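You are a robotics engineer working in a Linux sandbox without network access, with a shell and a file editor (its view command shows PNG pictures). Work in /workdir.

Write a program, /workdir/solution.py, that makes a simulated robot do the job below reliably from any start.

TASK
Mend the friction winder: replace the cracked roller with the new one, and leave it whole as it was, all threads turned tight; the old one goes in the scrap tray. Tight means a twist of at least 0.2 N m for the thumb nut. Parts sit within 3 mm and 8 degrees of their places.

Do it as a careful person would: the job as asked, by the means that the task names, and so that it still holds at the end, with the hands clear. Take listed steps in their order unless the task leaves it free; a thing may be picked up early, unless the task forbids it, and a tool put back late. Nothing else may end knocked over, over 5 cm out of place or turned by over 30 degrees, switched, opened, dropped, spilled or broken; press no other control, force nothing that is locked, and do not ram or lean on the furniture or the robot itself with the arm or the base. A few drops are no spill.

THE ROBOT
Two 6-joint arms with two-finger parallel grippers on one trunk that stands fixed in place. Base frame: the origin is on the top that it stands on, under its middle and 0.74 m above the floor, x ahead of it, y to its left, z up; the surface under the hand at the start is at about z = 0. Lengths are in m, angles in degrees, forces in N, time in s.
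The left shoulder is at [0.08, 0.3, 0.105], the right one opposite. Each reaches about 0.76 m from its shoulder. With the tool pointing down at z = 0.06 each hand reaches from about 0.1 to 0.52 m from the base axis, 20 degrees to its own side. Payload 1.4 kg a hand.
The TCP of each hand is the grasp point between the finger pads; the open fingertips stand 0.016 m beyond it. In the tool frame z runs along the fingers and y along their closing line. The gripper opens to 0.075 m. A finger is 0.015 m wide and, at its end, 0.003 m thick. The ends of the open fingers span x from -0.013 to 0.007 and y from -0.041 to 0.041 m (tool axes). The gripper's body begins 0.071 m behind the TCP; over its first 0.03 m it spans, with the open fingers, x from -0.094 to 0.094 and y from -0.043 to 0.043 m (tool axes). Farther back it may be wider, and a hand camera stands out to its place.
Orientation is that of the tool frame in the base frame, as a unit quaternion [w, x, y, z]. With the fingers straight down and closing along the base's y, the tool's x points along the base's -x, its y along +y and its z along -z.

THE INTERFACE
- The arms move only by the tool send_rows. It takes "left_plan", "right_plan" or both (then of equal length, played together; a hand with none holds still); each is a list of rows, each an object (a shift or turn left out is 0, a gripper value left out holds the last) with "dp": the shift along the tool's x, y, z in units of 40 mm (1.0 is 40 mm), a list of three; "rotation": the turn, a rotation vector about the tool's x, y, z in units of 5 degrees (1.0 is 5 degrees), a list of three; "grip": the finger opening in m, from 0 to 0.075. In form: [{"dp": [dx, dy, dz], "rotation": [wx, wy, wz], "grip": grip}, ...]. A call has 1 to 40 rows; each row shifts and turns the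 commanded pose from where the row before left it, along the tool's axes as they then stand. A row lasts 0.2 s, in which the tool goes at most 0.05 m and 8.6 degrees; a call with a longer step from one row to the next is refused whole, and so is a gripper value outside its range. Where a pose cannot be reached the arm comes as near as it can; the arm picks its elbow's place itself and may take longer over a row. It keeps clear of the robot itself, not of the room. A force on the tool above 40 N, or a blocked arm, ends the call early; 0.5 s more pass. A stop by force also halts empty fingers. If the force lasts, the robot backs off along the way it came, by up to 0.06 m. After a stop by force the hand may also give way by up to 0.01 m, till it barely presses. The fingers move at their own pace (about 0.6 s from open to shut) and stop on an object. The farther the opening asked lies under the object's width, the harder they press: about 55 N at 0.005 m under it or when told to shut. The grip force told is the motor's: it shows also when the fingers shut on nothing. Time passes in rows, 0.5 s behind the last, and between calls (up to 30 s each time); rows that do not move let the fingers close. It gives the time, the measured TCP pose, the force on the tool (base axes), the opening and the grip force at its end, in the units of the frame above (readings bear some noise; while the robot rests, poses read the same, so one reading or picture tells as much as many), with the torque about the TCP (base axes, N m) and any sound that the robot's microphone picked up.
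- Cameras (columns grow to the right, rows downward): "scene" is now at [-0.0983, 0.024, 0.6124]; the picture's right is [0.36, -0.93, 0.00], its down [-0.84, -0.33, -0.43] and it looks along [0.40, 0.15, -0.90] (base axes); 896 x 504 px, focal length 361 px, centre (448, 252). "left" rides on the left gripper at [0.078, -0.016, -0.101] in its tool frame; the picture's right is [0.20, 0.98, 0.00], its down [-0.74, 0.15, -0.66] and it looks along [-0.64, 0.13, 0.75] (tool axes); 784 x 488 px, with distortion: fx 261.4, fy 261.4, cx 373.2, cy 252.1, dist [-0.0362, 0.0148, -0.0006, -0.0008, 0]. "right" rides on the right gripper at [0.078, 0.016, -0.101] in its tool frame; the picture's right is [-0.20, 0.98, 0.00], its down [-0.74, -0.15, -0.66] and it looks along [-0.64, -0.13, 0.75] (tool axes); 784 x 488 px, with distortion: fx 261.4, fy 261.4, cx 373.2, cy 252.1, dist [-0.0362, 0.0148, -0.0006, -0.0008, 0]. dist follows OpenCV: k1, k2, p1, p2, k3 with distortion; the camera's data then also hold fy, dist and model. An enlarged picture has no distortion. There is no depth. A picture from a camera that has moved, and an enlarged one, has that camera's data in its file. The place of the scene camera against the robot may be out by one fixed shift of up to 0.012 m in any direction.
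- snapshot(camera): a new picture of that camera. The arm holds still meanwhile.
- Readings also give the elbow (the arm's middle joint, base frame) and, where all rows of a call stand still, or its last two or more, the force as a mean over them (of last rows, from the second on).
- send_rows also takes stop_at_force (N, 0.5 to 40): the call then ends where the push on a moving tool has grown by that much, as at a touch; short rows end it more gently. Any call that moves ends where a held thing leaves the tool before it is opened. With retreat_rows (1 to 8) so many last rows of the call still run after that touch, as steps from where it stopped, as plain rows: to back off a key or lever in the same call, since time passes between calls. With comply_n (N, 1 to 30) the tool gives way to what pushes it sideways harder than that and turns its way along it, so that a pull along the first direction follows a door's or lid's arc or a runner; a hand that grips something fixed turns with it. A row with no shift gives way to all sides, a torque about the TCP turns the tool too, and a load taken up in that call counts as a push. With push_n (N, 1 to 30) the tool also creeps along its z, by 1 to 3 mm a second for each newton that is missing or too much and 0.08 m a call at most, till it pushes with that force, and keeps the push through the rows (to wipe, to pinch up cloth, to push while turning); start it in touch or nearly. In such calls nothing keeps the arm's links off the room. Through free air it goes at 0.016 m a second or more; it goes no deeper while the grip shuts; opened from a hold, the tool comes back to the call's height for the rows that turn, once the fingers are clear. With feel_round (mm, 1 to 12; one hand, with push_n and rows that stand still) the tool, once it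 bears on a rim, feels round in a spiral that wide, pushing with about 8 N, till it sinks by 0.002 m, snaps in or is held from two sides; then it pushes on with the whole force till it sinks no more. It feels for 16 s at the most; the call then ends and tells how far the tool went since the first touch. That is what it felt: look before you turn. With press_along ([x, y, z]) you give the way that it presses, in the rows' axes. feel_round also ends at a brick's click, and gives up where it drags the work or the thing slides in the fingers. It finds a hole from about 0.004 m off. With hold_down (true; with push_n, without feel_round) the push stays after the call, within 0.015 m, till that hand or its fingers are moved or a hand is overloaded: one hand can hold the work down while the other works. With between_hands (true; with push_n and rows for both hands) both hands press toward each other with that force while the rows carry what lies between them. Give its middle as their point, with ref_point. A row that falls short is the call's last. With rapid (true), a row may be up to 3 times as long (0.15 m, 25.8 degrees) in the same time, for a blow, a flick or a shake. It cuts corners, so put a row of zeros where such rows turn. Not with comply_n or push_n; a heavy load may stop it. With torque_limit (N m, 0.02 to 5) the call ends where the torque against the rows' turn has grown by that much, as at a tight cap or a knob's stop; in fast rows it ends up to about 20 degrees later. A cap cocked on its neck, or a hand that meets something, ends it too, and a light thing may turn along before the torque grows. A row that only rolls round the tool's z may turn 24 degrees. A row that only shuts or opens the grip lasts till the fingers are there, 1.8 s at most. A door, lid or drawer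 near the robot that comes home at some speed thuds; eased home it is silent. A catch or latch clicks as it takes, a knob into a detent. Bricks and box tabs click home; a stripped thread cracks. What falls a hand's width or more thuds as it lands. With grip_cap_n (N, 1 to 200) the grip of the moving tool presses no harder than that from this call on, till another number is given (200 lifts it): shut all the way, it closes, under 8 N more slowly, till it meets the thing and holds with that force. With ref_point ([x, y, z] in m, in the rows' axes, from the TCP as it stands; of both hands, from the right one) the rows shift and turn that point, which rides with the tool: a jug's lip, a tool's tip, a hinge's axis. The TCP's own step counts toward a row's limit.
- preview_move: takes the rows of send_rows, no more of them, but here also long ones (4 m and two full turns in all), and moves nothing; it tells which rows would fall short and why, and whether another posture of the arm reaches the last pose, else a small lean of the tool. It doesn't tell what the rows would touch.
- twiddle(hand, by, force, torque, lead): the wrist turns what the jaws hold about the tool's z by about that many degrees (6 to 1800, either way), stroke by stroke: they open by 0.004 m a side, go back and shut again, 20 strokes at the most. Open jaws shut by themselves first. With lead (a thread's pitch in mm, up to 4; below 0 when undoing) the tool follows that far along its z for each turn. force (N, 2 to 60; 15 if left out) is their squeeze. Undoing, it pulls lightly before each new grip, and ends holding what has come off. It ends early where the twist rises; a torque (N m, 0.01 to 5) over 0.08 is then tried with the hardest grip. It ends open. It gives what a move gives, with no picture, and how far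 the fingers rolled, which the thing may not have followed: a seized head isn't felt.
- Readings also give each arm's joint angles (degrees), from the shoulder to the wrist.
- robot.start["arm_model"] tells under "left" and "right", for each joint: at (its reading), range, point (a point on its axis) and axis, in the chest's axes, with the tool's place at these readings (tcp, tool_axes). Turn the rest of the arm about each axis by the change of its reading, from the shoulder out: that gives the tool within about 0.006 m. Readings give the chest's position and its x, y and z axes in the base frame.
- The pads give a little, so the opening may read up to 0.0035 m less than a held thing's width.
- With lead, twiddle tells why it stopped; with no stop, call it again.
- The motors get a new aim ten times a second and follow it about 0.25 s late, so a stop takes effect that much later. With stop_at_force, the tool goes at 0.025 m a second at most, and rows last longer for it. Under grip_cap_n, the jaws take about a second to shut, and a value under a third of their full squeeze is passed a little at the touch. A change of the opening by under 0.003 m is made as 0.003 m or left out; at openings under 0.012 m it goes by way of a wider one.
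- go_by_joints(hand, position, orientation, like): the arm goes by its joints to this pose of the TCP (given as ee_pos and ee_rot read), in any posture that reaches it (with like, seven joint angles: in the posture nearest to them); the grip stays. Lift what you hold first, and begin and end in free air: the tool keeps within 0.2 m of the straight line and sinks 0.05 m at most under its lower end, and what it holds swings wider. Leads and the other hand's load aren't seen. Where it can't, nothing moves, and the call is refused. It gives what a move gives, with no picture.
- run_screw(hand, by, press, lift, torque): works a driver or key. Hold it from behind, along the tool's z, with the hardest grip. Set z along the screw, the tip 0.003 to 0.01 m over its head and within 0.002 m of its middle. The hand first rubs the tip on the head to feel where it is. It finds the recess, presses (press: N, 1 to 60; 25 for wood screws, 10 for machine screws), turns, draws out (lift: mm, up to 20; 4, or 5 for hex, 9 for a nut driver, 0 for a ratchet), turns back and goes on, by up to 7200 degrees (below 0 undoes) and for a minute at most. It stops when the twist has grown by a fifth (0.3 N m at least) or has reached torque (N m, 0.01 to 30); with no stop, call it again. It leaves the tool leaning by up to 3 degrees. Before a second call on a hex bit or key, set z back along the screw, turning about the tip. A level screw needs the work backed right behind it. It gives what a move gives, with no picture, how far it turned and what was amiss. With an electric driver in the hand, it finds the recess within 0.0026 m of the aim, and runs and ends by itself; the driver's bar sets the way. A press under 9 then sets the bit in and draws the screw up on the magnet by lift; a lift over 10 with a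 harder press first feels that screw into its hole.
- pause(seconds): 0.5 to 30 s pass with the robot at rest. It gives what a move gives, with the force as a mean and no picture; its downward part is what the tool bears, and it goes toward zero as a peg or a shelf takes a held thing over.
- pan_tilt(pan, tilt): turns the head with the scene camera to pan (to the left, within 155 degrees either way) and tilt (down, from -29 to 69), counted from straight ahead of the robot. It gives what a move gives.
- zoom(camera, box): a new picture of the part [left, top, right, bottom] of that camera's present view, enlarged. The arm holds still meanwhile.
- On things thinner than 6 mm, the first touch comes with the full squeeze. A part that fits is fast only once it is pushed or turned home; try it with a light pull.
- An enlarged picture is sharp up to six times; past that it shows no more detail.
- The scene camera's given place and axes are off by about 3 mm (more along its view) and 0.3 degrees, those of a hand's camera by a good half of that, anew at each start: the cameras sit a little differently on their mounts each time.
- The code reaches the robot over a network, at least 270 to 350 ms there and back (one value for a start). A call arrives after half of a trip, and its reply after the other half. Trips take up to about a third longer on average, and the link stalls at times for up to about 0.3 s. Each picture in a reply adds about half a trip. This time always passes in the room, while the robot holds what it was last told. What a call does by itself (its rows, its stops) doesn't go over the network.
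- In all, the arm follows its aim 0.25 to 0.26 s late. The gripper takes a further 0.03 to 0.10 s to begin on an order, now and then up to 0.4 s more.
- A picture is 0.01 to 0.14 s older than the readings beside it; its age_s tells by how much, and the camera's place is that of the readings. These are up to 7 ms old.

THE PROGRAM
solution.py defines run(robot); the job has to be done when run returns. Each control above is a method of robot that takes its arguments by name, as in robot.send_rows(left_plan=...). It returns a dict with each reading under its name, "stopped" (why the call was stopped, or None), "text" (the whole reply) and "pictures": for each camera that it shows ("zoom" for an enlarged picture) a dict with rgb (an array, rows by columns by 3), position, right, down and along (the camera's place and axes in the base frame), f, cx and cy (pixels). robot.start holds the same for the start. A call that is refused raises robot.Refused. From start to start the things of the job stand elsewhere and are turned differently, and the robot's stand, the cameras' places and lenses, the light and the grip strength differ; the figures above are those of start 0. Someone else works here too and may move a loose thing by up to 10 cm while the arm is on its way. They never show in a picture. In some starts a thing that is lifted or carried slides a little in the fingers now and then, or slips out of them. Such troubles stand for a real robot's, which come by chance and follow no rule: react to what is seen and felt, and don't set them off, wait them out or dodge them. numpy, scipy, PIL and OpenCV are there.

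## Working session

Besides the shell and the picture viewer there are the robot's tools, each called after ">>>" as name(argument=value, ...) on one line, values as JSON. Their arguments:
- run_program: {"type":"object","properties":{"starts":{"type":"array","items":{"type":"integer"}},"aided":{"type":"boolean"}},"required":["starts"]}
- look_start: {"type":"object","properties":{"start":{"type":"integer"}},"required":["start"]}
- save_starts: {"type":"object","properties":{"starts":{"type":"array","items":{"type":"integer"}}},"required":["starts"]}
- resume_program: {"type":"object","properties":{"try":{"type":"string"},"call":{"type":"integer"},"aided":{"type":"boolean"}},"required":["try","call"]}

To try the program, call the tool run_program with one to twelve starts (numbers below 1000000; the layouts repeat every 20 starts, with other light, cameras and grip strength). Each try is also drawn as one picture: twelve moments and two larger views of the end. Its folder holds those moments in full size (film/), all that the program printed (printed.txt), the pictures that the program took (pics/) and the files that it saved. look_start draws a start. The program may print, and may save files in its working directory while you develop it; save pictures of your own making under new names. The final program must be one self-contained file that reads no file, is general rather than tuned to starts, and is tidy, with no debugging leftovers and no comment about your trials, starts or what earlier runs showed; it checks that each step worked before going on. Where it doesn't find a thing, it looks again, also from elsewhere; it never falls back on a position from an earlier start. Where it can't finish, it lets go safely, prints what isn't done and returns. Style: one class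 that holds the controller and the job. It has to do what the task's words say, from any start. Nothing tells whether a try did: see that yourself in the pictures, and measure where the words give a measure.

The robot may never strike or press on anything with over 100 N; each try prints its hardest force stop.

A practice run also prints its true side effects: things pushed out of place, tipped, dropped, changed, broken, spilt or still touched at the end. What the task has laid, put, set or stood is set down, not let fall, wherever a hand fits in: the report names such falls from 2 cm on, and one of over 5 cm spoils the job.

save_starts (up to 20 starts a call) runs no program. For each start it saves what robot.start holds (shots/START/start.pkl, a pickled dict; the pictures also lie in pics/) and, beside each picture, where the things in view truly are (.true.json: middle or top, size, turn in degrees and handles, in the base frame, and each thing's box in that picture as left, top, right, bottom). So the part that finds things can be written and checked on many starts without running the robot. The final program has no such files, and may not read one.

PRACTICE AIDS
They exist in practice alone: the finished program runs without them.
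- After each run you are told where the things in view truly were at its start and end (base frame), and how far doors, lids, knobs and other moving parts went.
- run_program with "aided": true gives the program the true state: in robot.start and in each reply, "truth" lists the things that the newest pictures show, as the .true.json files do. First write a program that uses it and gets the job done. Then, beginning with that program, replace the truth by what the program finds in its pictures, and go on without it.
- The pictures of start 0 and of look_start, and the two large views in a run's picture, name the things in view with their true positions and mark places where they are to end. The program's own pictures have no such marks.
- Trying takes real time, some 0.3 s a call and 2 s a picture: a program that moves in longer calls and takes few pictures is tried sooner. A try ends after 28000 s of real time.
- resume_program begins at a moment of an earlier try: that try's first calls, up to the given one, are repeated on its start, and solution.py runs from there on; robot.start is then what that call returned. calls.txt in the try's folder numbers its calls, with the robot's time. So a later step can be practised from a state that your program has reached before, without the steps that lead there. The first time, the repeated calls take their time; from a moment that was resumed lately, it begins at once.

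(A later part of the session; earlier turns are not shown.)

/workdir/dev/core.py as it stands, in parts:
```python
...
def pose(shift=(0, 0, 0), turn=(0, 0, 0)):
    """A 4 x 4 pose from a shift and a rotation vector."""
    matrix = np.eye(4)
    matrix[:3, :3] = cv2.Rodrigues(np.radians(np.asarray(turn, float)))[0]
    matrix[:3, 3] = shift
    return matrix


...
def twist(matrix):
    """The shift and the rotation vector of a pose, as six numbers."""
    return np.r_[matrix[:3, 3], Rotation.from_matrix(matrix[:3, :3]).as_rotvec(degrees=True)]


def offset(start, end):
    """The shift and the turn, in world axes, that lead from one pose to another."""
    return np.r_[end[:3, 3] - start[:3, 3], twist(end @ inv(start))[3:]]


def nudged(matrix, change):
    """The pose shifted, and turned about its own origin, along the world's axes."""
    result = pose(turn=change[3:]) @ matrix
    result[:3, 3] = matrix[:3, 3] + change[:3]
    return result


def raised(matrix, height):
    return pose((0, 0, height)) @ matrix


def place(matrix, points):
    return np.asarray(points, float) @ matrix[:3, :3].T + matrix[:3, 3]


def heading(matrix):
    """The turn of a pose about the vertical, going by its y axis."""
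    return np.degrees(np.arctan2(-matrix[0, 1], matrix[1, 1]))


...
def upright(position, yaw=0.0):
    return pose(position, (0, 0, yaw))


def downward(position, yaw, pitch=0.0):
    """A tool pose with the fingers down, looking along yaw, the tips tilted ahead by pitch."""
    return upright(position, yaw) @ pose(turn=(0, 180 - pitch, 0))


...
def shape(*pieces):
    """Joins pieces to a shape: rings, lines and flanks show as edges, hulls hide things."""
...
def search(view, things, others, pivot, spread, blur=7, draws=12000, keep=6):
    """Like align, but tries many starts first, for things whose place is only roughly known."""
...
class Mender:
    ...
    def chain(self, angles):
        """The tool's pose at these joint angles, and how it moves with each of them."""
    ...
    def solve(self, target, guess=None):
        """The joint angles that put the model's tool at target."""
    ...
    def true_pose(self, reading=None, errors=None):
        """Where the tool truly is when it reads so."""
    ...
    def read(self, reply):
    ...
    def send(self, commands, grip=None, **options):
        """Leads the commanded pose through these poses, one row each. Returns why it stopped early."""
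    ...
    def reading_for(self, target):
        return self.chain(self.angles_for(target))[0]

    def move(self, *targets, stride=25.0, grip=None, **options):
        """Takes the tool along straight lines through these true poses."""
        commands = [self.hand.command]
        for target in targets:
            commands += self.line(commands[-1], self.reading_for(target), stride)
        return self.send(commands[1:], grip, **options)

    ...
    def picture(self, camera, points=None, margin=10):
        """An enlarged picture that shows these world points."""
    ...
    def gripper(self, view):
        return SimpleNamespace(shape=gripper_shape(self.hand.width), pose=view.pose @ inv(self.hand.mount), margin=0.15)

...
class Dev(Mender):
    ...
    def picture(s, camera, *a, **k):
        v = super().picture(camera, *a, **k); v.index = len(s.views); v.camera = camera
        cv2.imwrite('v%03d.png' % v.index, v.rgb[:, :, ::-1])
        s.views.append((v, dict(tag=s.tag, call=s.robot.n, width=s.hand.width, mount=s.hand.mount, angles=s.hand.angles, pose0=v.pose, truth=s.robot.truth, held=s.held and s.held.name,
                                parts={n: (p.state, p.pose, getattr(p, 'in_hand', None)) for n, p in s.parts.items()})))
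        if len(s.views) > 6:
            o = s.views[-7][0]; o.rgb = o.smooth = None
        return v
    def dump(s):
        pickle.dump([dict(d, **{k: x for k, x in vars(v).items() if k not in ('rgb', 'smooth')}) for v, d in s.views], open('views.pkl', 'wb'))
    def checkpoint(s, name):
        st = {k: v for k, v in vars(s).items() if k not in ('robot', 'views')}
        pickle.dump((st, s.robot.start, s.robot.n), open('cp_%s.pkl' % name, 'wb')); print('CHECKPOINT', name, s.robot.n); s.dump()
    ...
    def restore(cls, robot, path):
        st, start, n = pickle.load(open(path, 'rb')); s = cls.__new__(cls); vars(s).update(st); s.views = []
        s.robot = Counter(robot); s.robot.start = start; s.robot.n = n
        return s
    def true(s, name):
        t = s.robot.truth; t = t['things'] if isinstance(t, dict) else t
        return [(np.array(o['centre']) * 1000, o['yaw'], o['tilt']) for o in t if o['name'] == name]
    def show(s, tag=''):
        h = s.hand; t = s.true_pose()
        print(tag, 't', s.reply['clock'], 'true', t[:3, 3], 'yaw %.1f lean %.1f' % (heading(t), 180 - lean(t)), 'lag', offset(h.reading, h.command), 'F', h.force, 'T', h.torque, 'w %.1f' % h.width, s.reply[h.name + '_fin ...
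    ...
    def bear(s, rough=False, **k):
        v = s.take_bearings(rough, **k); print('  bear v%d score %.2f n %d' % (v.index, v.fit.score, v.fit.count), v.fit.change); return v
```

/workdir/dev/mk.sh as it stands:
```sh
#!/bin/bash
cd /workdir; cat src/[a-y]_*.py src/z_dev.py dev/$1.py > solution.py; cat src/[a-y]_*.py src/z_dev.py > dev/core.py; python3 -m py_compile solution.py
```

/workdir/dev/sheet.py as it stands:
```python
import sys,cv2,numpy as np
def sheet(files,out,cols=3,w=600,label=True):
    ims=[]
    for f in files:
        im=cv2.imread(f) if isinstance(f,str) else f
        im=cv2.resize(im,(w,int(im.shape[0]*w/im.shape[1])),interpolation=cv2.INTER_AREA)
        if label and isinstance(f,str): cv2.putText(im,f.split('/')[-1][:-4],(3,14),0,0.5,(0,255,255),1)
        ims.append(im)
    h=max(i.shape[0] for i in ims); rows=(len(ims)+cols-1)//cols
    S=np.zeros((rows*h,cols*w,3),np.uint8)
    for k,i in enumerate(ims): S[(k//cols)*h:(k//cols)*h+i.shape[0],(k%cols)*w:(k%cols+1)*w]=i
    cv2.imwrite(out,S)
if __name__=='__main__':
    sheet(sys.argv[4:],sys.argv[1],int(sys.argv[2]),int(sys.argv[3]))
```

View /workdir/runs/011_start0/v009.png

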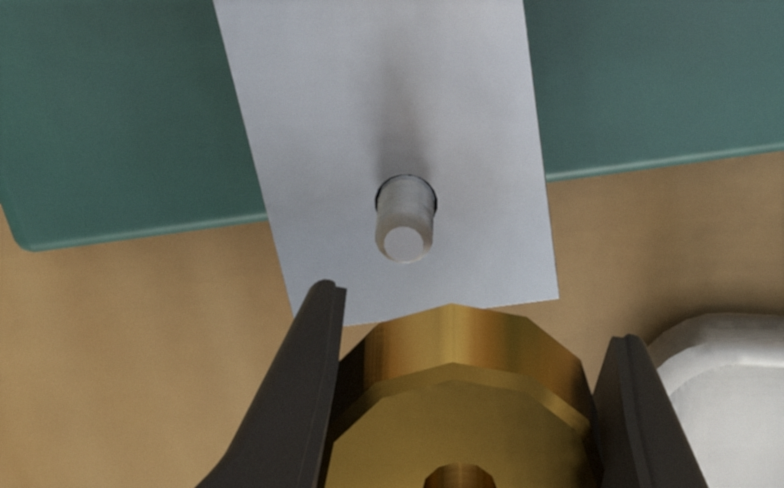

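View /workdir/start0/pics/000_scene.png

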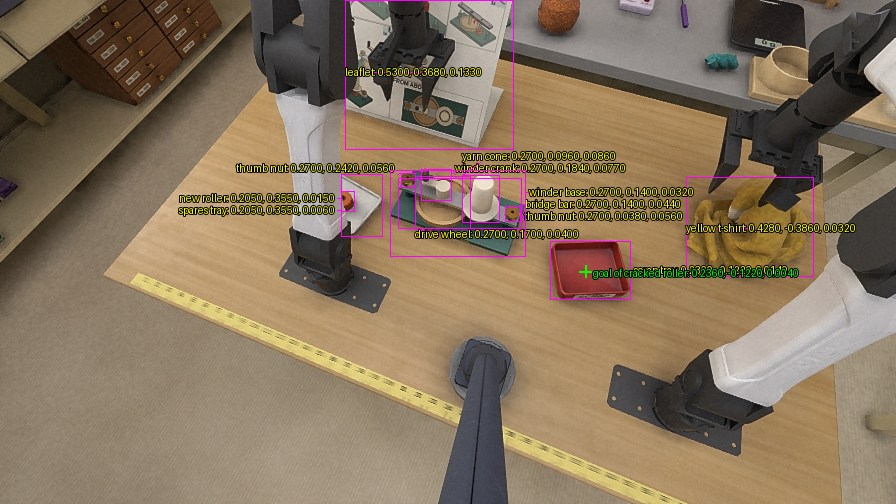

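```bash
cd /workdir; cat runs/011_start0/printed.txt | cut -c1-230 | head -120; ls runs/011_start0
```

```text
  bear v0 score 0.88 n 862 [ 1.07  0.44  0.96 -0.02 -0.12 -0.11]
  bear v1 score 0.79 n 611 [-0.3   0.26  0.06 -0.05  0.08  0.01]
at t 69.8 true [270.13 243.21  67.64] yaw -110.2 lean 0.2 lag [-0.3  -0.9  -2.09  0.11  0.22  0.18] F [-0.4 -1.5  0.3] T [ 0.   -0.01 -0.02] w 40.0 0.1 
grip t 72.5 true [270.11 242.14  66.62] yaw -110.3 lean 0.3 lag [-0.3   0.2  -1.09  0.2   0.28  0.34] F [-0.7  0.3  0.2] T [ 0.08  0.1  -0.01] w 24.6 32.9 
  t t 73.6 true [270.25 242.54  66.59] yaw -106.1 lean 0.4 lag [-0.31 -0.59  0.02  0.17  0.34  1.06] F [-1.4  1.1  1. ] T [ 0.04  0.22 -0.15] w 24.6 32.1 
  t t 74.6 true [270.23 243.26  66.75] yaw -100.9 lean 0.3 lag [-0.28 -1.32 -0.17 -0.14  0.25  0.85] F [-1.8  1.7  0.7] T [-0.05  0.04 -0.09] w 24.6 32.3 
  t t 75.7 true [270.31 243.05  66.82] yaw -95.7 lean 0.4 lag [-0.34 -1.06 -0.28 -0.2   0.37  0.74] F [-1.1  2.2 -0.2] T [ 0.    0.15 -0.06] w 24.6 32.1 
  t t 76.7 true [270.18 243.57  66.76] yaw -90.8 lean 0.2 lag [-0.2  -1.62 -0.19 -0.1   0.16  0.79] F [-0.6  0.3  0.2] T [ 0.08  0.15 -0.04] w 24.6 32.0 
turned t 81.6 true [269.55 241.92  67.41] yaw 69.1 lean 0.2 lag [ 0.5   0.09  0.25  0.17 -0.17  0.88] F [ 2.7 -1.4  2.2] T [ 0.11  0.01 -0.04] w 24.6 31.4 
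pull t 83.1 true [268.47 242.31  67.71] yaw 69.3 lean 0.4 lag [ 1.72 -0.27  6.72  0.06 -0.39  0.72] F [-1.6 -0.9 -5.1] T [-0.1  -0.06 -0.07] w 24.6 31.7 
  bear v2 score 0.92 n 510 [-1.92  0.29 -0.11  0.19  0.34  0.01]
[(array([270., 242.,  56.]), 85.0, 0), (array([270.,  38.,  56.]), -90.0, 0)]
grip t 94.5 true [270.59 242.13  67.42] yaw -110.0 lean 0.5 lag [-0.56 -0.15  0.37  0.31  0.4  -0.  ] F [0.1 0.7 0.7] T [-0.08 -0.03  0.01] w 24.6 32.9 
turned t 100.0 true [269.06 240.88  67.64] yaw 69.0 lean 0.8 lag [ 1.06  1.18  0.85  0.56 -0.54  1.03] F [ 0.1 -1.7  0.3] T [-0.08 -0.24 -0.08] w 24.6 32.2 
pull t 101.5 true [268.25 240.96  68.05] yaw 69.1 lean 0.9 lag [ 1.93  1.13  6.66  0.53 -0.7   0.87] F [-0.2 -1.9 -0.6] T [ 0.08 -0.07 -0.07] w 24.6 33.0 
grip t 112.2 true [270.78 243.01  67.94] yaw -110.0 lean 0.3 lag [-0.76 -1.05  0.08  0.12  0.26 -0.01] F [ 1.7 -0.5  1.5] T [0.03 0.18 0.04] w 24.3 32.6 
turned t 117.6 true [268.65 240.24  68.15] yaw 69.1 lean 1.1 lag [ 1.46  1.78  0.86  0.88 -0.59  0.87] F [-3.1 -0.8  0.1] T [-0.05 -0.26 -0.11] w 24.3 33.0 
pull t 119.1 true [267.67 240.24  68.89] yaw 69.3 lean 1.2 lag [ 2.54  1.83  6.37  0.83 -0.91  0.71] F [-2.6 -1.7 -4.9] T [-0.06 -0.23 -0.08] w 24.3 33.1 
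  bear v3 score 0.93 n 584 [-0.41  0.44  0.07  0.14 -0.06 -0.12]
[(array([270., 242.,  57.]), 85.0, 0), (array([270.,  38.,  56.]), -90.0, 0)]
grip t 130.2 true [270.73 242.5   68.06] yaw -109.9 lean 0.4 lag [-0.7  -0.53  0.18  0.29  0.28 -0.07] F [ 1.7 -0.1  0.4] T [0.09 0.19 0.01] w 24.3 33.3 
turned t 135.8 true [268.96 239.79  68.59] yaw 69.0 lean 1.0 lag [ 1.16  2.27  0.54  0.89 -0.41  0.97] F [-0.4 -2.2 -0.1] T [ 0.   -0.15 -0.11] w 24.6 33.2 
pull t 137.2 true [268.26 239.86  68.91] yaw 68.9 lean 1.0 lag [ 1.95  2.22  6.76  0.86 -0.58  1.13] F [-0.9 -1.9 -0.3] T [ 0.07 -0.13 -0.04] w 24.6 33.8 
grip t 147.8 true [270.84 242.89  68.25] yaw -109.8 lean 0.6 lag [-0.8  -0.93  0.5   0.32  0.44 -0.16] F [ 0.6 -0.8  0. ] T [-0.01  0.13  0.01] w 24.6 32.7 
turned t 153.3 true [269.16 239.86  68.69] yaw 69.3 lean 1.2 lag [ 0.96  2.17  0.63  1.17 -0.21  0.73] F [ 3.2 -1.7  0.8] T [ 0.13  0.   -0.08] w 24.6 32.5 
pull t 154.8 true [267.96 240.14  69.11] yaw 69.3 lean 1.1 lag [ 2.25  1.92  6.66  1.05 -0.44  0.72] F [-1.2 -2.4 -3.1] T [-0.02  0.04 -0.07] w 24.6 33.5 
  bear v4 score 0.93 n 582 [-0.17  0.25 -0.23  0.09  0.01 -0.09]
[(array([270., 242.,  58.]), 84.0, 0), (array([270.,  38.,  56.]), -90.0, 0)]
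grip t 166.4 true [270.43 243.05  69.25] yaw -110.0 lean 0.5 lag [-0.41 -1.07 -0.04  0.32  0.42  0.  ] F [0.3 0.5 0.3] T [-0.06 -0.05 -0.03] w 24.6 33.0 
turned t 171.8 true [268.67 239.57  69.56] yaw 69.4 lean 1.1 lag [ 1.44  2.49  0.75  1.1  -0.14  0.64] F [ 2.3 -3.   0.9] T [ 0.12  0.07 -0.06] w 24.6 32.4 
pull t 173.3 true [267.7  239.83  69.97] yaw 69.4 lean 1.2 lag [ 2.53  2.24  6.65  1.05 -0.46  0.63] F [-0.1 -2.2 -1.4] T [-0.02  0.09 -0.07] w 24.6 32.6 
grip t 183.8 true [270.75 243.42  68.26] yaw -109.8 lean 0.3 lag [-0.71 -1.47  1.27  0.21  0.19 -0.19] F [-0.6 -0.6  0.6] T [ 0.05 -0.05  0.06] w 24.6 32.6 
turned t 189.3 true [268.09 239.86  69.2 ] yaw 69.2 lean 1.3 lag [ 2.03  2.18  0.16  1.21 -0.49  0.79] F [ 1.2 -1.5 -0.5] T [-0.12 -0.22 -0.08] w 24.6 32.5 
pull t 190.8 true [267.71 239.84  69.61] yaw 69.4 lean 1.3 lag [ 2.53  2.23  6.69  1.19 -0.65  0.63] F [-0.1 -2.1 -0.7] T [-0.06 -0.13 -0.07] w 24.6 32.8 
  bear v5 score 0.93 n 582 [-0.38  0.37  0.5   0.11  0.   -0.18]
[(array([269., 242.,  59.]), 84.0, 0), (array([270.,  38.,  56.]), -90.0, 0)]
grip t 202.2 true [270.77 243.07  70.48] yaw -109.9 lean 0.6 lag [-0.73 -1.13 -0.02  0.39  0.43 -0.11] F [-0.7  0.  -0.4] T [-0.08 -0.1  -0.04] w 24.6 32.4 
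turned t 207.7 true [268.24 238.93  71.25] yaw 69.1 lean 1.5 lag [ 1.91  3.12  0.34  1.43 -0.36  0.93] F [-1.2 -1.7  0.6] T [-0.02 -0.14 -0.1 ] w 24.6 32.5 
pull t 209.1 true [267.42 239.01  71.16] yaw 69.2 lean 1.4 lag [ 2.82  3.08  7.19  1.31 -0.59  0.77] F [ 0.  -2.3 -0.9] T [-0.08 -0.09 -0.11] w 24.6 32.8 
grip t 219.6 true [270.79 243.98  70.38] yaw -109.9 lean 0.5 lag [-0.72 -2.03  0.85  0.3   0.37 -0.11] F [ 0.   0.6 -0.6] T [-0.03 -0.06 -0.02] w 24.6 32.5 
turned t 225.1 true [268.32 238.14  70.62] yaw 69.2 lean 1.5 lag [ 1.81  3.92  0.84  1.45 -0.2   0.87] F [ 1.4 -2.7  0.7] T [-0.02 -0.25 -0.09] w 24.6 31.8 
pull t 226.6 true [267.22 238.71  71.05] yaw 69.3 lean 1.5 lag [ 3.01  3.37  6.67  1.4  -0.52  0.77] F [-1.6 -3.7 -0.8] T [ 0.05 -0.05 -0.03] w 24.6 32.7 
  bear v6 score 0.92 n 573 [ 0.23  0.4  -0.28  0.13 -0.01 -0.04]
[(array([269., 242.,  60.]), 84.0, 0), (array([270.,  38.,  56.]), -90.0, 0)]
grip t 238.0 true [270.63 243.3   71.01] yaw -109.9 lean 0.8 lag [-0.59 -1.33  0.45  0.34  0.67 -0.1 ] F [ 1.2 -0.2  0.6] T [0.01 0.17 0.02] w 24.6 32.7 
turned t 243.4 true [268.26 239.19  71.66] yaw 69.4 lean 1.3 lag [ 1.85  2.84  0.46  1.26 -0.36  0.62] F [ 1.  -1.2  0.3] T [-0.06 -0.23 -0.12] w 24.6 33.1 
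pull t 244.9 true [267.39 239.38  71.88] yaw 69.4 lean 1.4 lag [ 2.86  2.7   6.88  1.3  -0.62  0.62] F [-0.7 -2.4 -2.2] T [ 0.   -0.13 -0.04] w 24.6 32.5 
grip t 255.6 true [270.53 243.59  71.63] yaw -109.7 lean 0.7 lag [-0.48 -1.63  0.49  0.41  0.58 -0.26] F [ 1.   0.8 -0.6] T [-0.06  0.03  0.02] w 24.6 32.5 
turned t 261.1 true [268.4  239.48  71.86] yaw 69.5 lean 1.6 lag [ 1.76  2.55  0.87  1.54 -0.16  0.53] F [ 4.  -3.3  2.4] T [ 0.15  0.34 -0.04] w 24.6 32.8 
pull t 262.5 true [267.38 239.37  72.49] yaw 69.5 lean 1.6 lag [ 2.86  2.7   6.48  1.49 -0.48  0.53] F [-0.1 -2.5 -5. ] T [-0.1  -0.03 -0.02] w 24.6 32.7 
  bear v7 score 0.92 n 502 [ 0.63  0.29  0.2   0.15  0.1  -0.09]
[(array([269., 242.,  61.]), 84.0, 0), (array([270.,  38.,  56.]), -90.0, 0)]
grip t 274.1 true [271.   243.7   71.51] yaw -110.0 lean 0.9 lag [-0.94 -1.74  0.84  0.44  0.7  -0.05] F [ 0.6 -1.2  0. ] T [-0.01 -0.05  0.01] w 24.6 32.3 
turned t 279.6 true [268.8  240.38  72.18] yaw 69.2 lean 1.4 lag [ 1.35  1.67  0.4   1.35 -0.06  0.83] F [ 2.  -2.6  0.8] T [ 0.05 -0.15 -0.1 ] w 24.6 32.4 
pull t 281.1 true [267.67 240.33  72.31] yaw 69.5 lean 1.4 lag [ 2.57  1.72  6.95  1.42 -0.15  0.51] F [ 0.  -2.4 -3.8] T [-0.08 -0.02 -0.06] w 24.6 32.5 
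grip t 291.9 true [270.39 243.11  72.41] yaw -109.8 lean 0.8 lag [-0.33 -1.14  0.61  0.51  0.61 -0.21] F [ 1.4 -1.   1. ] T [ 0.01  0.02 -0.06] w 24.6 32.9 
turned t 297.4 true [268.35 240.74  73.28] yaw 69.8 lean 1.2 lag [1.77 1.27 0.2  1.22 0.13 0.26] F [ 0.8 -0.2  0.5] T [-0.06  0.01 -0.06] w 24.6 33.1 
pull t 298.8 true [266.37 242.95  77.3 ] yaw 69.8 lean 0.7 lag [ 3.79 -0.97  3.04  0.57 -0.34  0.25] F [-1.7  0.7 -3.9] T [-0.09 -0.1  -0.05] w 24.6 32.8 
up t 300.9 true [263.32 245.62  93.6 ] yaw 70.1 lean 0.8 lag [ 3.16 -2.73  3.75  0.04 -0.25 -0.32] F [-0.3  0.4 -0.7] T [-0.01 -0.01 -0.01] w 24.6 32.8 
  bear v8 score 0.92 n 593 [ 0.    1.17 -0.08  0.1   0.11 -0.23]
[(array([264., 249.,  83.]), 85.0, 2), (array([270.,  38.,  56.]), -89.0, 0)]
CHECKPOINT nut 135
calls.txt
cp_nut.pkl
film
film.png
pics
printed.txt
solution.py
v000.png
v001.png
v002.png
v003.png
v004.png
v005.png
v006.png
v007.png
v008.png
v009.png
views.pkl
```

```bash
cd /workdir; cat > dev/x4.py <<'EOF'
def run(robot):
    m=Dev.restore(robot,'/workdir/runs/011_start0/cp_nut.pkl')
    try: body(m)
    finally: m.dump()
def settle(m,target,n=4,tag=''):
    wanted=m.reading_for(target)
    for i in range(n):
        e=offset(m.hand.reading,wanted)
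        print('   settle',tag,i,e,'jl',m.solve(m.hand.command,m.hand.angles)-m.solve(m.hand.reading,m.hand.angles))
        if norm(e[:3])<0.25 and norm(e[3:])<0.25: return
        m.send([nudged(m.hand.command,e)])
    print('   end',offset(m.hand.reading,wanted))
def body(m):
    W=lambda *p: place(m.winder,p)
    p=m.parts['crank-end nut']; p.state='held'; m.held=p
    p.in_hand=pose((0,0,19),(0,180,0))
    t=m.true_pose(); p.pose=t@p.in_hand
    v=m.picture('left',place(p.pose,p.shape.corners),25)
    g=m.gripper(v); p.pose=g.pose@p.in_hand
    fit=search(v,[p],[g],p.pose@pose((0,0,16)),np.array([2,0.5,2,1,2,0.01]),draws=3000)
    print('in hand',fit.change,fit.score,fit.count); p.in_hand=inv(g.pose)@fit.motion@p.pose; print(twist(p.in_hand))
    def tool_for(z,yaw):
        a=downward((0,0,0),yaw); part=a@p.in_hand
        return upright(place(p.seat,(0,0,z-48)),heading(part))@inv(p.in_hand)
    m.move(tool_for(85,-20)); m.bear(); m.picture('left',[W(0,102,70),W(18,84,48),W(-18,120,48)]); print(m.true('thumb nut'))
    m.move(tool_for(85,70)); m.move(tool_for(70,70)); m.bear()
    T=tool_for(62,70); m.move(T,stride=4); settle(m,T); m.bear(); print(m.true('thumb nut'),(m.true_pose()@p.in_hand@pose((0,0,8)))[:3,3])
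    T=tool_for(61,70); settle(m,T); m.show('over')
    for i in range(7):
        m.send([raised(m.hand.command,-1),raised(m.hand.command,-2)]); m.show('down %d nut z %.1f'%(i,(m.true_pose()@p.in_hand)[2,3]))
    m.bear(); print(m.true('thumb nut'))
    m.checkpoint('on')
    def G(yaw,z): return downward((*p.seat[:2,3],z),yaw)
    def arc(y0,y1,z0,z1,**k):
        n=int(np.ceil(abs(y1-y0)/8))
        return m.send([m.reading_for(G(y0+(y1-y0)*i/n,z0+(z1-z0)*i/n)) for i in range(1,n+1)],**k)
    z=m.true_pose()[2,3]
    m.send([m.hand.command]*2)
    c=m.hand.command
    m.send([c@pose(turn=(0,0,8*i)) for i in range(1,23)]); m.show('first stroke')
    z1=m.true_pose()[2,3]
    m.move(G(-106,z1+7),stride=3); m.show('pull'); m.bear(); print(m.true('thumb nut'))
EOF
dev/mk.sh x4; sed -n 130,140p runs/011_start0/calls.txt | cut -c1-200
```

```text
130 291.9 s send_rows
131 297.4 s send_rows
132 298.8 s send_rows
133 300.9 s send_rows
134 301.2 s zoom
135 301.9 s zoom
```

>>> resume_program(try="011_start0", call=135, aided=true)

```text
start 0: the program ran to its end; ended at 343 s after 29 calls; force stops 0; side effects: winder nut is still touched; picture: runs/012_start0/film.png
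truly, at the start (base frame, m): drive wheel middle [0.27, 0.17, 0.04], turned -90.0 degrees; new roller middle [0.205, 0.355, 0.015], turned -102.0 degrees; bridge bar middle [0.27, 0.14, 0.044], turned -90.0 degrees; thumb nut middle [0.27, 0.242, 0.056], turned -90.0 degrees; thumb nut middle [0.27, 0.038, 0.056], turned -90.0 degrees; winder crank middle [0.27, 0.184, 0.077], turned -90.0 degrees; yarn cone middle [0.27, 0.096, 0.086], turned -90.0 degrees; winder scrap top [0.236, -0.122, 0.004], turned -67.0 degrees; yellow t-shirt middle [0.428, -0.386, 0.032], its own corners (two of the hem, then the upper outer ends) [[0.349, -0.39, 0.001], [0.421, -0.382, 0.001], [0.477, -0.484, 0.001], [0.373, -0.309, 0.001]], the middle of its top edge [0.512, -0.408, 0.005], 20% lying open; leaflet middle [0.53, 0.368, 0.133], turned -90.0 degrees; winder base middle [0.27, 0.14, 0.032], turned -90.0 degrees; spares tray middle [0.205, 0.355, 0.006], turned -102.0 degrees; scrap tray middle [0.236, -0.122, 0.014], turned -67.0 degrees
truly, at the end (base frame, m): drive wheel middle [0.269, 0.171, 0.04], turned -90.0 degrees; new roller middle [0.205, 0.355, 0.015], turned -102.0 degrees; bridge bar middle [0.269, 0.14, 0.044], turned -90.0 degrees; thumb nut middle [0.268, 0.242, 0.062], turned -91.0 degrees; thumb nut middle [0.27, 0.038, 0.056], turned -89.0 degrees; winder crank middle [0.151, 0.165, 0.022], turned -91.0 degrees; yarn cone middle [0.151, 0.04, 0.037], turned -105.0 degrees; cracked roller middle [0.27, 0.097, 0.025], turned -89.0 degrees; winder scrap top [0.236, -0.122, 0.004], turned -67.0 degrees; winder base middle [0.269, 0.14, 0.032], turned -90.0 degrees; yellow t-shirt middle [0.428, -0.386, 0.032], its own corners (two of the hem, then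 the upper outer ends) [[0.349, -0.39, 0.001], [0.421, -0.382, 0.001], [0.477, -0.484, 0.001], [0.373, -0.309, 0.001]], the middle of its top edge [0.512, -0.408, 0.005], 20% lying open; spares tray middle [0.205, 0.355, 0.006], turned -102.0 degrees; scrap tray middle [0.236, -0.122, 0.014], turned -67.0 degrees; leaflet middle [0.53, 0.368, 0.133], turned -90.0 degrees
1 n 517 [-0.24 -0.12 -0.26  0.14 -0.01 -0.13]
[(array([269., 241.,  70.]), 85.0, 1), (array([270.,  38.,  56.]), -89.0, 0)] [270.84 241.24  69.56]
   settle  0 [-0.87  0.79 -0.58 -0.07 -0.04 -0.07] jl [ 0.75  0.24 -0.87  0.49  0.01  0.45]
   settle  1 [ 1.13 -1.01 -0.28  0.09 -0.08  0.34] jl [ 1.05  0.42 -0.97  0.37  0.11  1.09]
   settle  2 [ 1.03 -0.31  0.32 -0.13  0.05 -0.16] jl [ 0.99  0.71 -1.26  0.4  -0.03  0.87]
   settle  3 [ 1.33 -0.01  0.32  0.16 -0.16  0.09] jl [ 1.08  0.84 -1.47  0.34  0.15  1.04]
   end [ 0.33 -0.01  0.52 -0.16 -0.11  0.08]
over t 324.5 true [268.69 238.42  79.1 ] yaw 69.9 lean 1.3 lag [ 5.47 -4.46  3.82 -0.06 -0.47  0.05] F [-1.7  0.2 -0.9] T [-0.02  0.01  0.04] w 24.6 33.3 
down 0 nut z 59.5 t 325.8 true [270.9  238.24  78.18] yaw 69.9 lean 1.2 lag [ 3.27 -4.26  2.72  0.05 -0.24  0.05] F [-0.3  0.1  0.2] T [ 0.02  0.06 -0.01] w 24.6 32.6 
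down 1 nut z 59.8 t 327.0 true [271.52 238.75  78.47] yaw 69.9 lean 1.3 lag [ 2.67 -4.76  0.42  0.01  0.01  0.06] F [ 0.  -0.2  0.9] T [ 0.   -0.01  0.01] w 24.6 33.0 
down 2 nut z 57.7 t 328.2 true [271.12 238.18  76.36] yaw 69.9 lean 1.3 lag [ 3.07 -4.16  0.52  0.04  0.17  0.06] F [-0.5 -0.2  0.5] T [ 0.01  0.01 -0.04] w 24.6 32.6 
down 3 nut z 56.4 t 329.5 true [271.94 238.38  75.05] yaw 69.9 lean 1.3 lag [ 2.27 -4.36 -0.18  0.04  0.17  0.06] F [ 0.  -0.8  2.3] T [0.03 0.02 0.06] w 24.6 33.1 
down 4 nut z 56.4 t 330.7 true [271.83 237.89  75.03] yaw 69.8 lean 1.3 lag [ 2.37 -3.86 -2.18  0.06  0.33  0.16] F [2.1 0.  6.1] T [ 0.06  0.06 -0.02] w 24.6 32.6 
down 5 nut z 56.3 t 332.0 true [271.83 237.99  74.94] yaw 69.8 lean 1.3 lag [ 2.37 -3.96 -4.08  0.06  0.33  0.16] F [2.  0.8 5.7] T [0.07 0.09 0.05] w 24.6 33.0 
down 6 nut z 56.1 t 333.2 true [271.93 238.78  74.73] yaw 69.9 lean 1.3 lag [ 2.27 -4.76 -5.88  0.18  0.56  0.07] F [0.8 0.3 7.6] T [0.1  0.11 0.04] w 24.6 32.6 
  bear v5 score 0.93 n 505 [-0.25 -0.    0.41  0.07  0.01 -0.04]
[(array([272., 242.,  65.]), 85.0, 2), (array([270.,  38.,  56.]), -89.0, 0)]
CHECKPOINT on 160
first stroke t 340.4 true [271.09 241.52  71.5 ] yaw -104.8 lean 2.4 lag [  4.97 -10.36  -5.98  -1.31   0.11  -1.18] F [-0.3 -0.2  6.6] T [ 0.06 -0.24  0.09] w 24.6 32.3 
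pull t 342.4 true [270.53 244.13  72.51] yaw -106.3 lean 0.4 lag [-0.38 -2.2   6.03  0.39  0.06  0.26] F [ 4. -2. -4.] T [0.25 0.16 0.  ] w 24.6 32.9 
  bear v6 score 0.80 n 517 [-0.54 -0.3  -0.83  0.05 -0.01  0.09]
[(array([268., 242.,  62.]), -91.0, 0), (array([270.,  38.,  56.]), -89.0, 0)]
```

```bash
cd /workdir; head -12 runs/012_start0/printed.txt | cut -c1-220; cd dev; python3 sheet.py /tmp/s.png 3 520 ../runs/012_start0/v00[0-6].png
```

```text
in hand [ 3.67  0.28  0.29 -0.46  1.04  0.  ] 0.3351320368151499 79
[  -3.38    0.15   18.7    -0.   -178.96   -0.72]
  bear v1 score 0.80 n 1311 [-0.73 -1.24  0.1  -0.26 -0.48  0.48]
[(array([264., 248.,  91.]), -5.0, 1), (array([270.,  38.,  56.]), -89.0, 0)]
  bear v3 score 0.92 n 610 [-0.32  0.29  0.34 -0.    0.22 -0.4 ]
   settle  0 [ 3.81 -4.06  1.25 -0.06  0.04  0.24] jl [ 0.89  0.92 -1.02  0.17 -0.05  1.13]
   settle  1 [ 1.91 -2.16  2.05  0.21 -0.33 -0.18] jl [ 1.56  1.06 -1.66  0.4   0.2   1.62]
   settle  2 [-1.39  1.64 -0.25 -0.06  0.04 -0.01] jl [ 1.11  0.77 -1.36  0.41  0.14  1.15]
   settle  3 [-1.59  0.84 -0.25 -0.06  0.04 -0.17] jl [ 0.91  0.45 -1.02  0.41  0.08  0.79]
   end [-1.09  0.64  0.15 -0.06  0.04 -0.17]
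  bear v4 score 0.91 n 517 [-0.24 -0.12 -0.26  0.14 -0.01 -0.13]
[(array([269., 241.,  70.]), 85.0, 1), (array([270.,  38.,  56.]), -89.0, 0)] [270.84 241.24  69.56]
```

View /tmp/s.png

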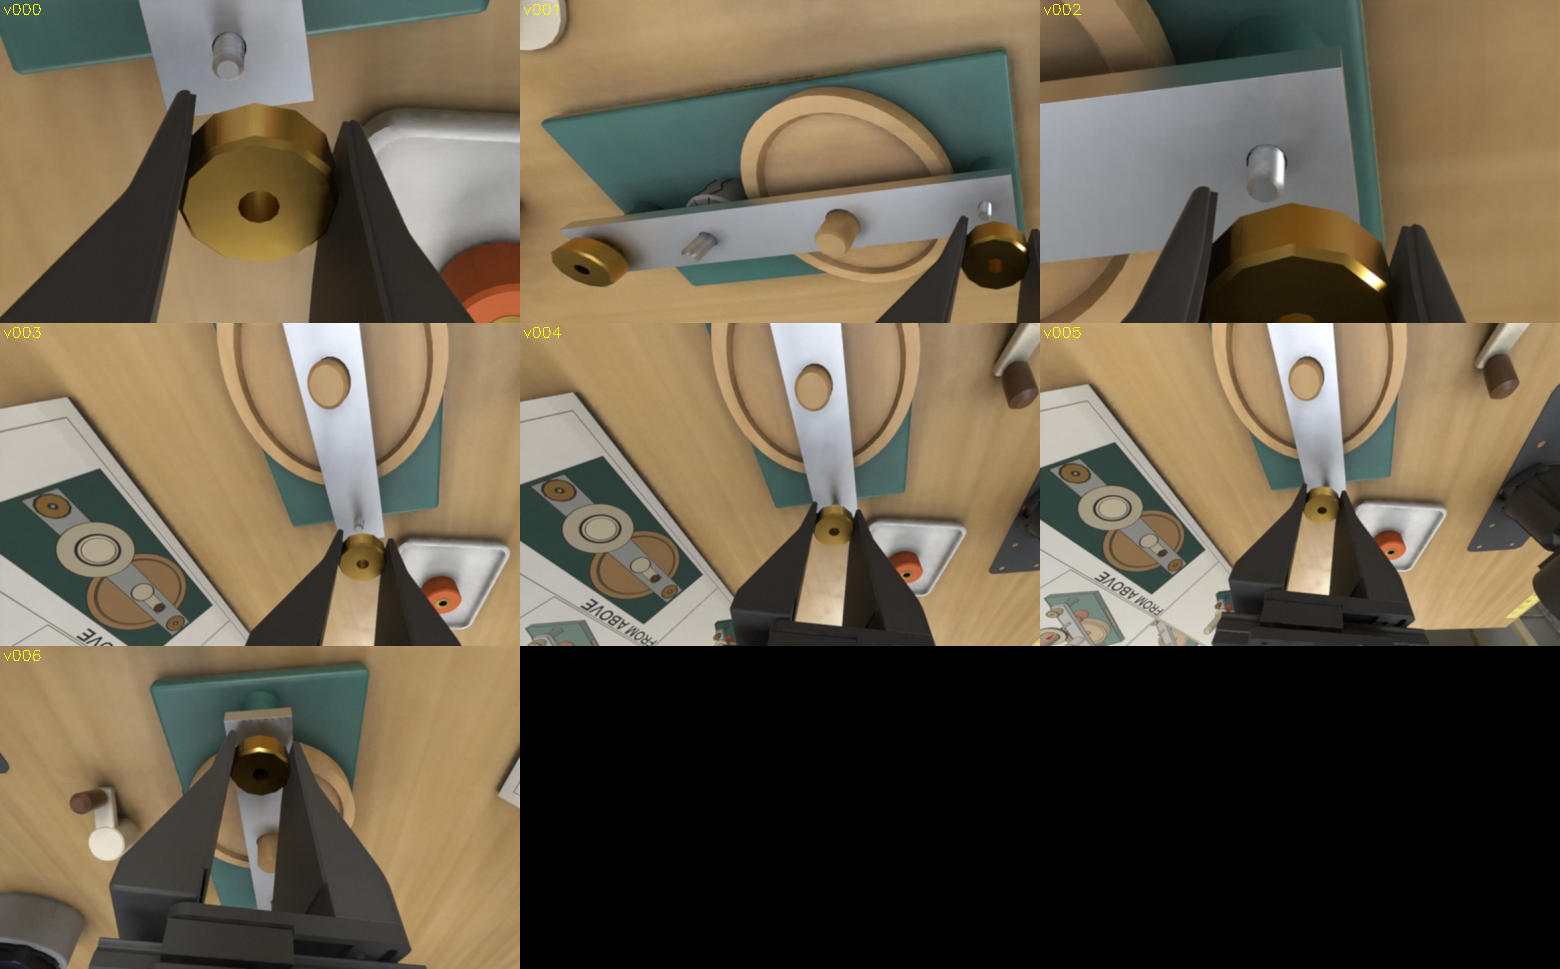

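```bash
cd /workdir; ls -l --time-style=full-iso runs/012_start0 runs/011_start0 runs/009_start0 | awk '{print $7,$9}' | cut -c1-8,19- | tr '\n' ' '; cat > dev/x5.py <<'EOF'
def run(robot):
    m=Dev(robot)
    L=[]
    def rec(tag):
        c=m.solve(m.hand.command,m.hand.angles); q=m.solve(m.hand.reading,m.hand.angles)
        L.append((tag,m.reply['clock'],c,q,m.hand.angles,m.hand.command,m.hand.reading,m.hand.force,m.hand.torque))
    m.move(downward((270,240,90+60),-20),grip=50); rec('move')
    m.read(m.robot.pause(seconds=1)); rec('pause')
    m.read(m.robot.pause(seconds=3)); rec('pause')
    c=m.solve(m.hand.command,m.hand.angles)
    s=np.array([1,1,-1,1,1,1.])
    for step,n in ((-0.35,10),(0.35,10)):
        for i in range(n):
            c=c+s*step; m.send([m.chain(c)[0]]*(1 if i%2 else 3)); rec('step%d'%(1 if i%2 else 3))
        m.read(m.robot.pause(seconds=1)); rec('pause')
    for d in (-4,4,-2,2,-8,8):
        m.send([m.chain(c+s*d*k/4)[0] for k in range(1,5)]); c=c+s*d; rec('big%d'%d)
        m.read(m.robot.pause(seconds=0.5)); rec('pause')
    pickle.dump(L,open('L.pkl','wb'))
EOF
dev/mk.sh x5
```

```text
    00:00:00 calls.txt 10:27:01 cp_open.pkl 10:29:35 film 00:00:00 film.png 10:28:40 pics 10:28:42 printed.txt 10:25:26 solution.py 10:25:42 v000.png 10:26:14 v001.png 10:26:19 v002.png 10:26:45 v003.png 10:27:01 v004.png 10:27:05 v005.png 10:27:06 v006.png 10:27:47 v007.png 10:28:40 v008.png 10:28:42 views.pkl       00:00:00 calls.txt 10:49:18 cp_nut.pkl 10:49:49 film 00:00:00 film.png 10:49:18 pics 10:49:18 printed.txt 10:40:01 solution.py 10:40:06 v000.png 10:40:10 v001.png 10:40:58 v002.png 10:42:23 v003.png 10:43:48 v004.png 10:45:12 v005.png 10:46:32 v006.png 10:47:56 v007.png 10:49:16 v008.png 10:49:18 v009.png 10:49:18 views.pkl       00:00:00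 calls.txt 11:01:48 cp_on.pkl 11:03:01 film 00:00:00 film.png 11:02:17 pics 11:02:17 printed.txt 10:52:08 solution.py 11:00:50 v000.png 11:01:01 v001.png 11:01:03 v002.png 11:01:13 v003.png 11:01:22 v004.png 11:01:48 v005.png 11:02:17 v006.png 11:02:17 views.pkl 
```

>>> run_program(starts=[0,3], aided=true)

```text
start 0: the program ran to its end; ended at 55 s after 37 calls; force stops 0; side effects: none; picture: runs/013_start0/film.png
truly, at the start (base frame, m): drive wheel middle [0.27, 0.17, 0.04], turned -90.0 degrees; new roller middle [0.205, 0.355, 0.015], turned -102.0 degrees; bridge bar middle [0.27, 0.14, 0.044], turned -90.0 degrees; thumb nut middle [0.27, 0.242, 0.056], turned -90.0 degrees; thumb nut middle [0.27, 0.038, 0.056], turned -90.0 degrees; winder crank middle [0.27, 0.184, 0.077], turned -90.0 degrees; yarn cone middle [0.27, 0.096, 0.086], turned -90.0 degrees; winder scrap top [0.236, -0.122, 0.004], turned -67.0 degrees; yellow t-shirt middle [0.428, -0.386, 0.032], its own corners (two of the hem, then the upper outer ends) [[0.349, -0.39, 0.001], [0.421, -0.382, 0.001], [0.477, -0.484, 0.001], [0.373, -0.309, 0.001]], the middle of its top edge [0.512, -0.408, 0.005], 20% lying open; leaflet middle [0.53, 0.368, 0.133], turned -90.0 degrees; winder base middle [0.27, 0.14, 0.032], turned -90.0 degrees; spares tray middle [0.205, 0.355, 0.006], turned -102.0 degrees; scrap tray middle [0.236, -0.122, 0.014], turned -67.0 degrees
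truly, at the end (base frame, m): drive wheel middle [0.27, 0.17, 0.04], turned -90.0 degrees; new roller middle [0.205, 0.355, 0.015], turned -102.0 degrees; bridge bar middle [0.27, 0.14, 0.044], turned -90.0 degrees; thumb nut middle [0.27, 0.242, 0.056], turned -90.0 degrees; thumb nut middle [0.27, 0.038, 0.056], turned -90.0 degrees; winder crank middle [0.27, 0.184, 0.077], turned -90.0 degrees; yarn cone middle [0.27, 0.096, 0.086], turned -90.0 degrees; winder scrap top [0.236, -0.122, 0.004], turned -67.0 degrees; yellow t-shirt middle [0.428, -0.386, 0.032], its own corners (two of the hem, then the upper outer ends) [[0.349, -0.39, 0.001], [0.421, -0.382, 0.001], [0.477, -0.484, 0.001], [0.373, -0.309, 0.001]], the middle of its top edge [0.512, -0.408, 0.005], 20% lying open; winder base middle [0.27, 0.14, 0.032], turned -90.0 degrees; spares tray middle [0.205, 0.355, 0.006], turned -102.0 degrees; scrap tray middle [0.236, -0.122, 0.014], turned -67.0 degrees; leaflet middle [0.53, 0.368, 0.133], turned -90.0 degrees

start 3: the program ran to its end; ended at 54 s after 37 calls; force stops 0; side effects: new tee is still touched; picture: runs/013_start3/film.png
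truly, at the start (base frame, m): drive wheel middle [0.22, 0.17, 0.04], turned -90.0 degrees; new roller middle [0.212, 0.363, 0.015], turned -103.0 degrees; bridge bar middle [0.22, 0.14, 0.044], turned -90.0 degrees; thumb nut middle [0.22, 0.242, 0.056], turned -90.0 degrees; thumb nut middle [0.22, 0.038, 0.056], turned -90.0 degrees; winder crank middle [0.22, 0.184, 0.077], turned -90.0 degrees; yarn cone middle [0.22, 0.096, 0.086], turned -90.0 degrees; winder scrap top [0.217, -0.115, 0.004], turned -98.0 degrees; yellow t-shirt middle [0.378, -0.386, 0.032], its own corners (two of the hem, then the upper outer ends) [[0.299, -0.39, 0.001], [0.371, -0.382, 0.001], [0.427, -0.484, 0.001], [0.323, -0.309, 0.001]], the middle of its top edge [0.462, -0.408, 0.005], 20% lying open; leaflet middle [0.53, 0.299, 0.133], turned -96.0 degrees; spares tray middle [0.212, 0.363, 0.006], turned -103.0 degrees; winder base middle [0.22, 0.14, 0.032], turned -90.0 degrees; scrap tray middle [0.217, -0.115, 0.014], turned -98.0 degrees; mini skein middle [0.81, -0.3, 0.037], turned -70.0 degrees
truly, at the end (base frame, m): drive wheel middle [0.22, 0.17, 0.04], turned -90.0 degrees; new roller middle [0.212, 0.363, 0.015], turned -103.0 degrees; bridge bar middle [0.22, 0.14, 0.044], turned -90.0 degrees; thumb nut middle [0.22, 0.242, 0.056], turned -90.0 degrees; thumb nut middle [0.22, 0.038, 0.056], turned -90.0 degrees; winder crank middle [0.22, 0.184, 0.077], turned -90.0 degrees; yarn cone middle [0.22, 0.096, 0.086], turned -90.0 degrees; winder scrap top [0.217, -0.115, 0.004], turned -98.0 degrees; yellow t-shirt middle [0.378, -0.386, 0.032], its own corners (two of the hem, then the upper outer ends) [[0.299, -0.39, 0.001], [0.371, -0.382, 0.001], [0.427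, -0.484, 0.001], [0.323, -0.309, 0.001]], the middle of its top edge [0.462, -0.408, 0.005], 20% lying open; winder base middle [0.22, 0.14, 0.032], turned -90.0 degrees; spares tray middle [0.212, 0.363, 0.006], turned -103.0 degrees; leaflet middle [0.53, 0.299, 0.133], turned -96.0 degrees; scrap tray middle [0.217, -0.115, 0.014], turned -98.0 degrees; mini skein middle [0.81, -0.3, 0.037], turned -70.0 degrees
```

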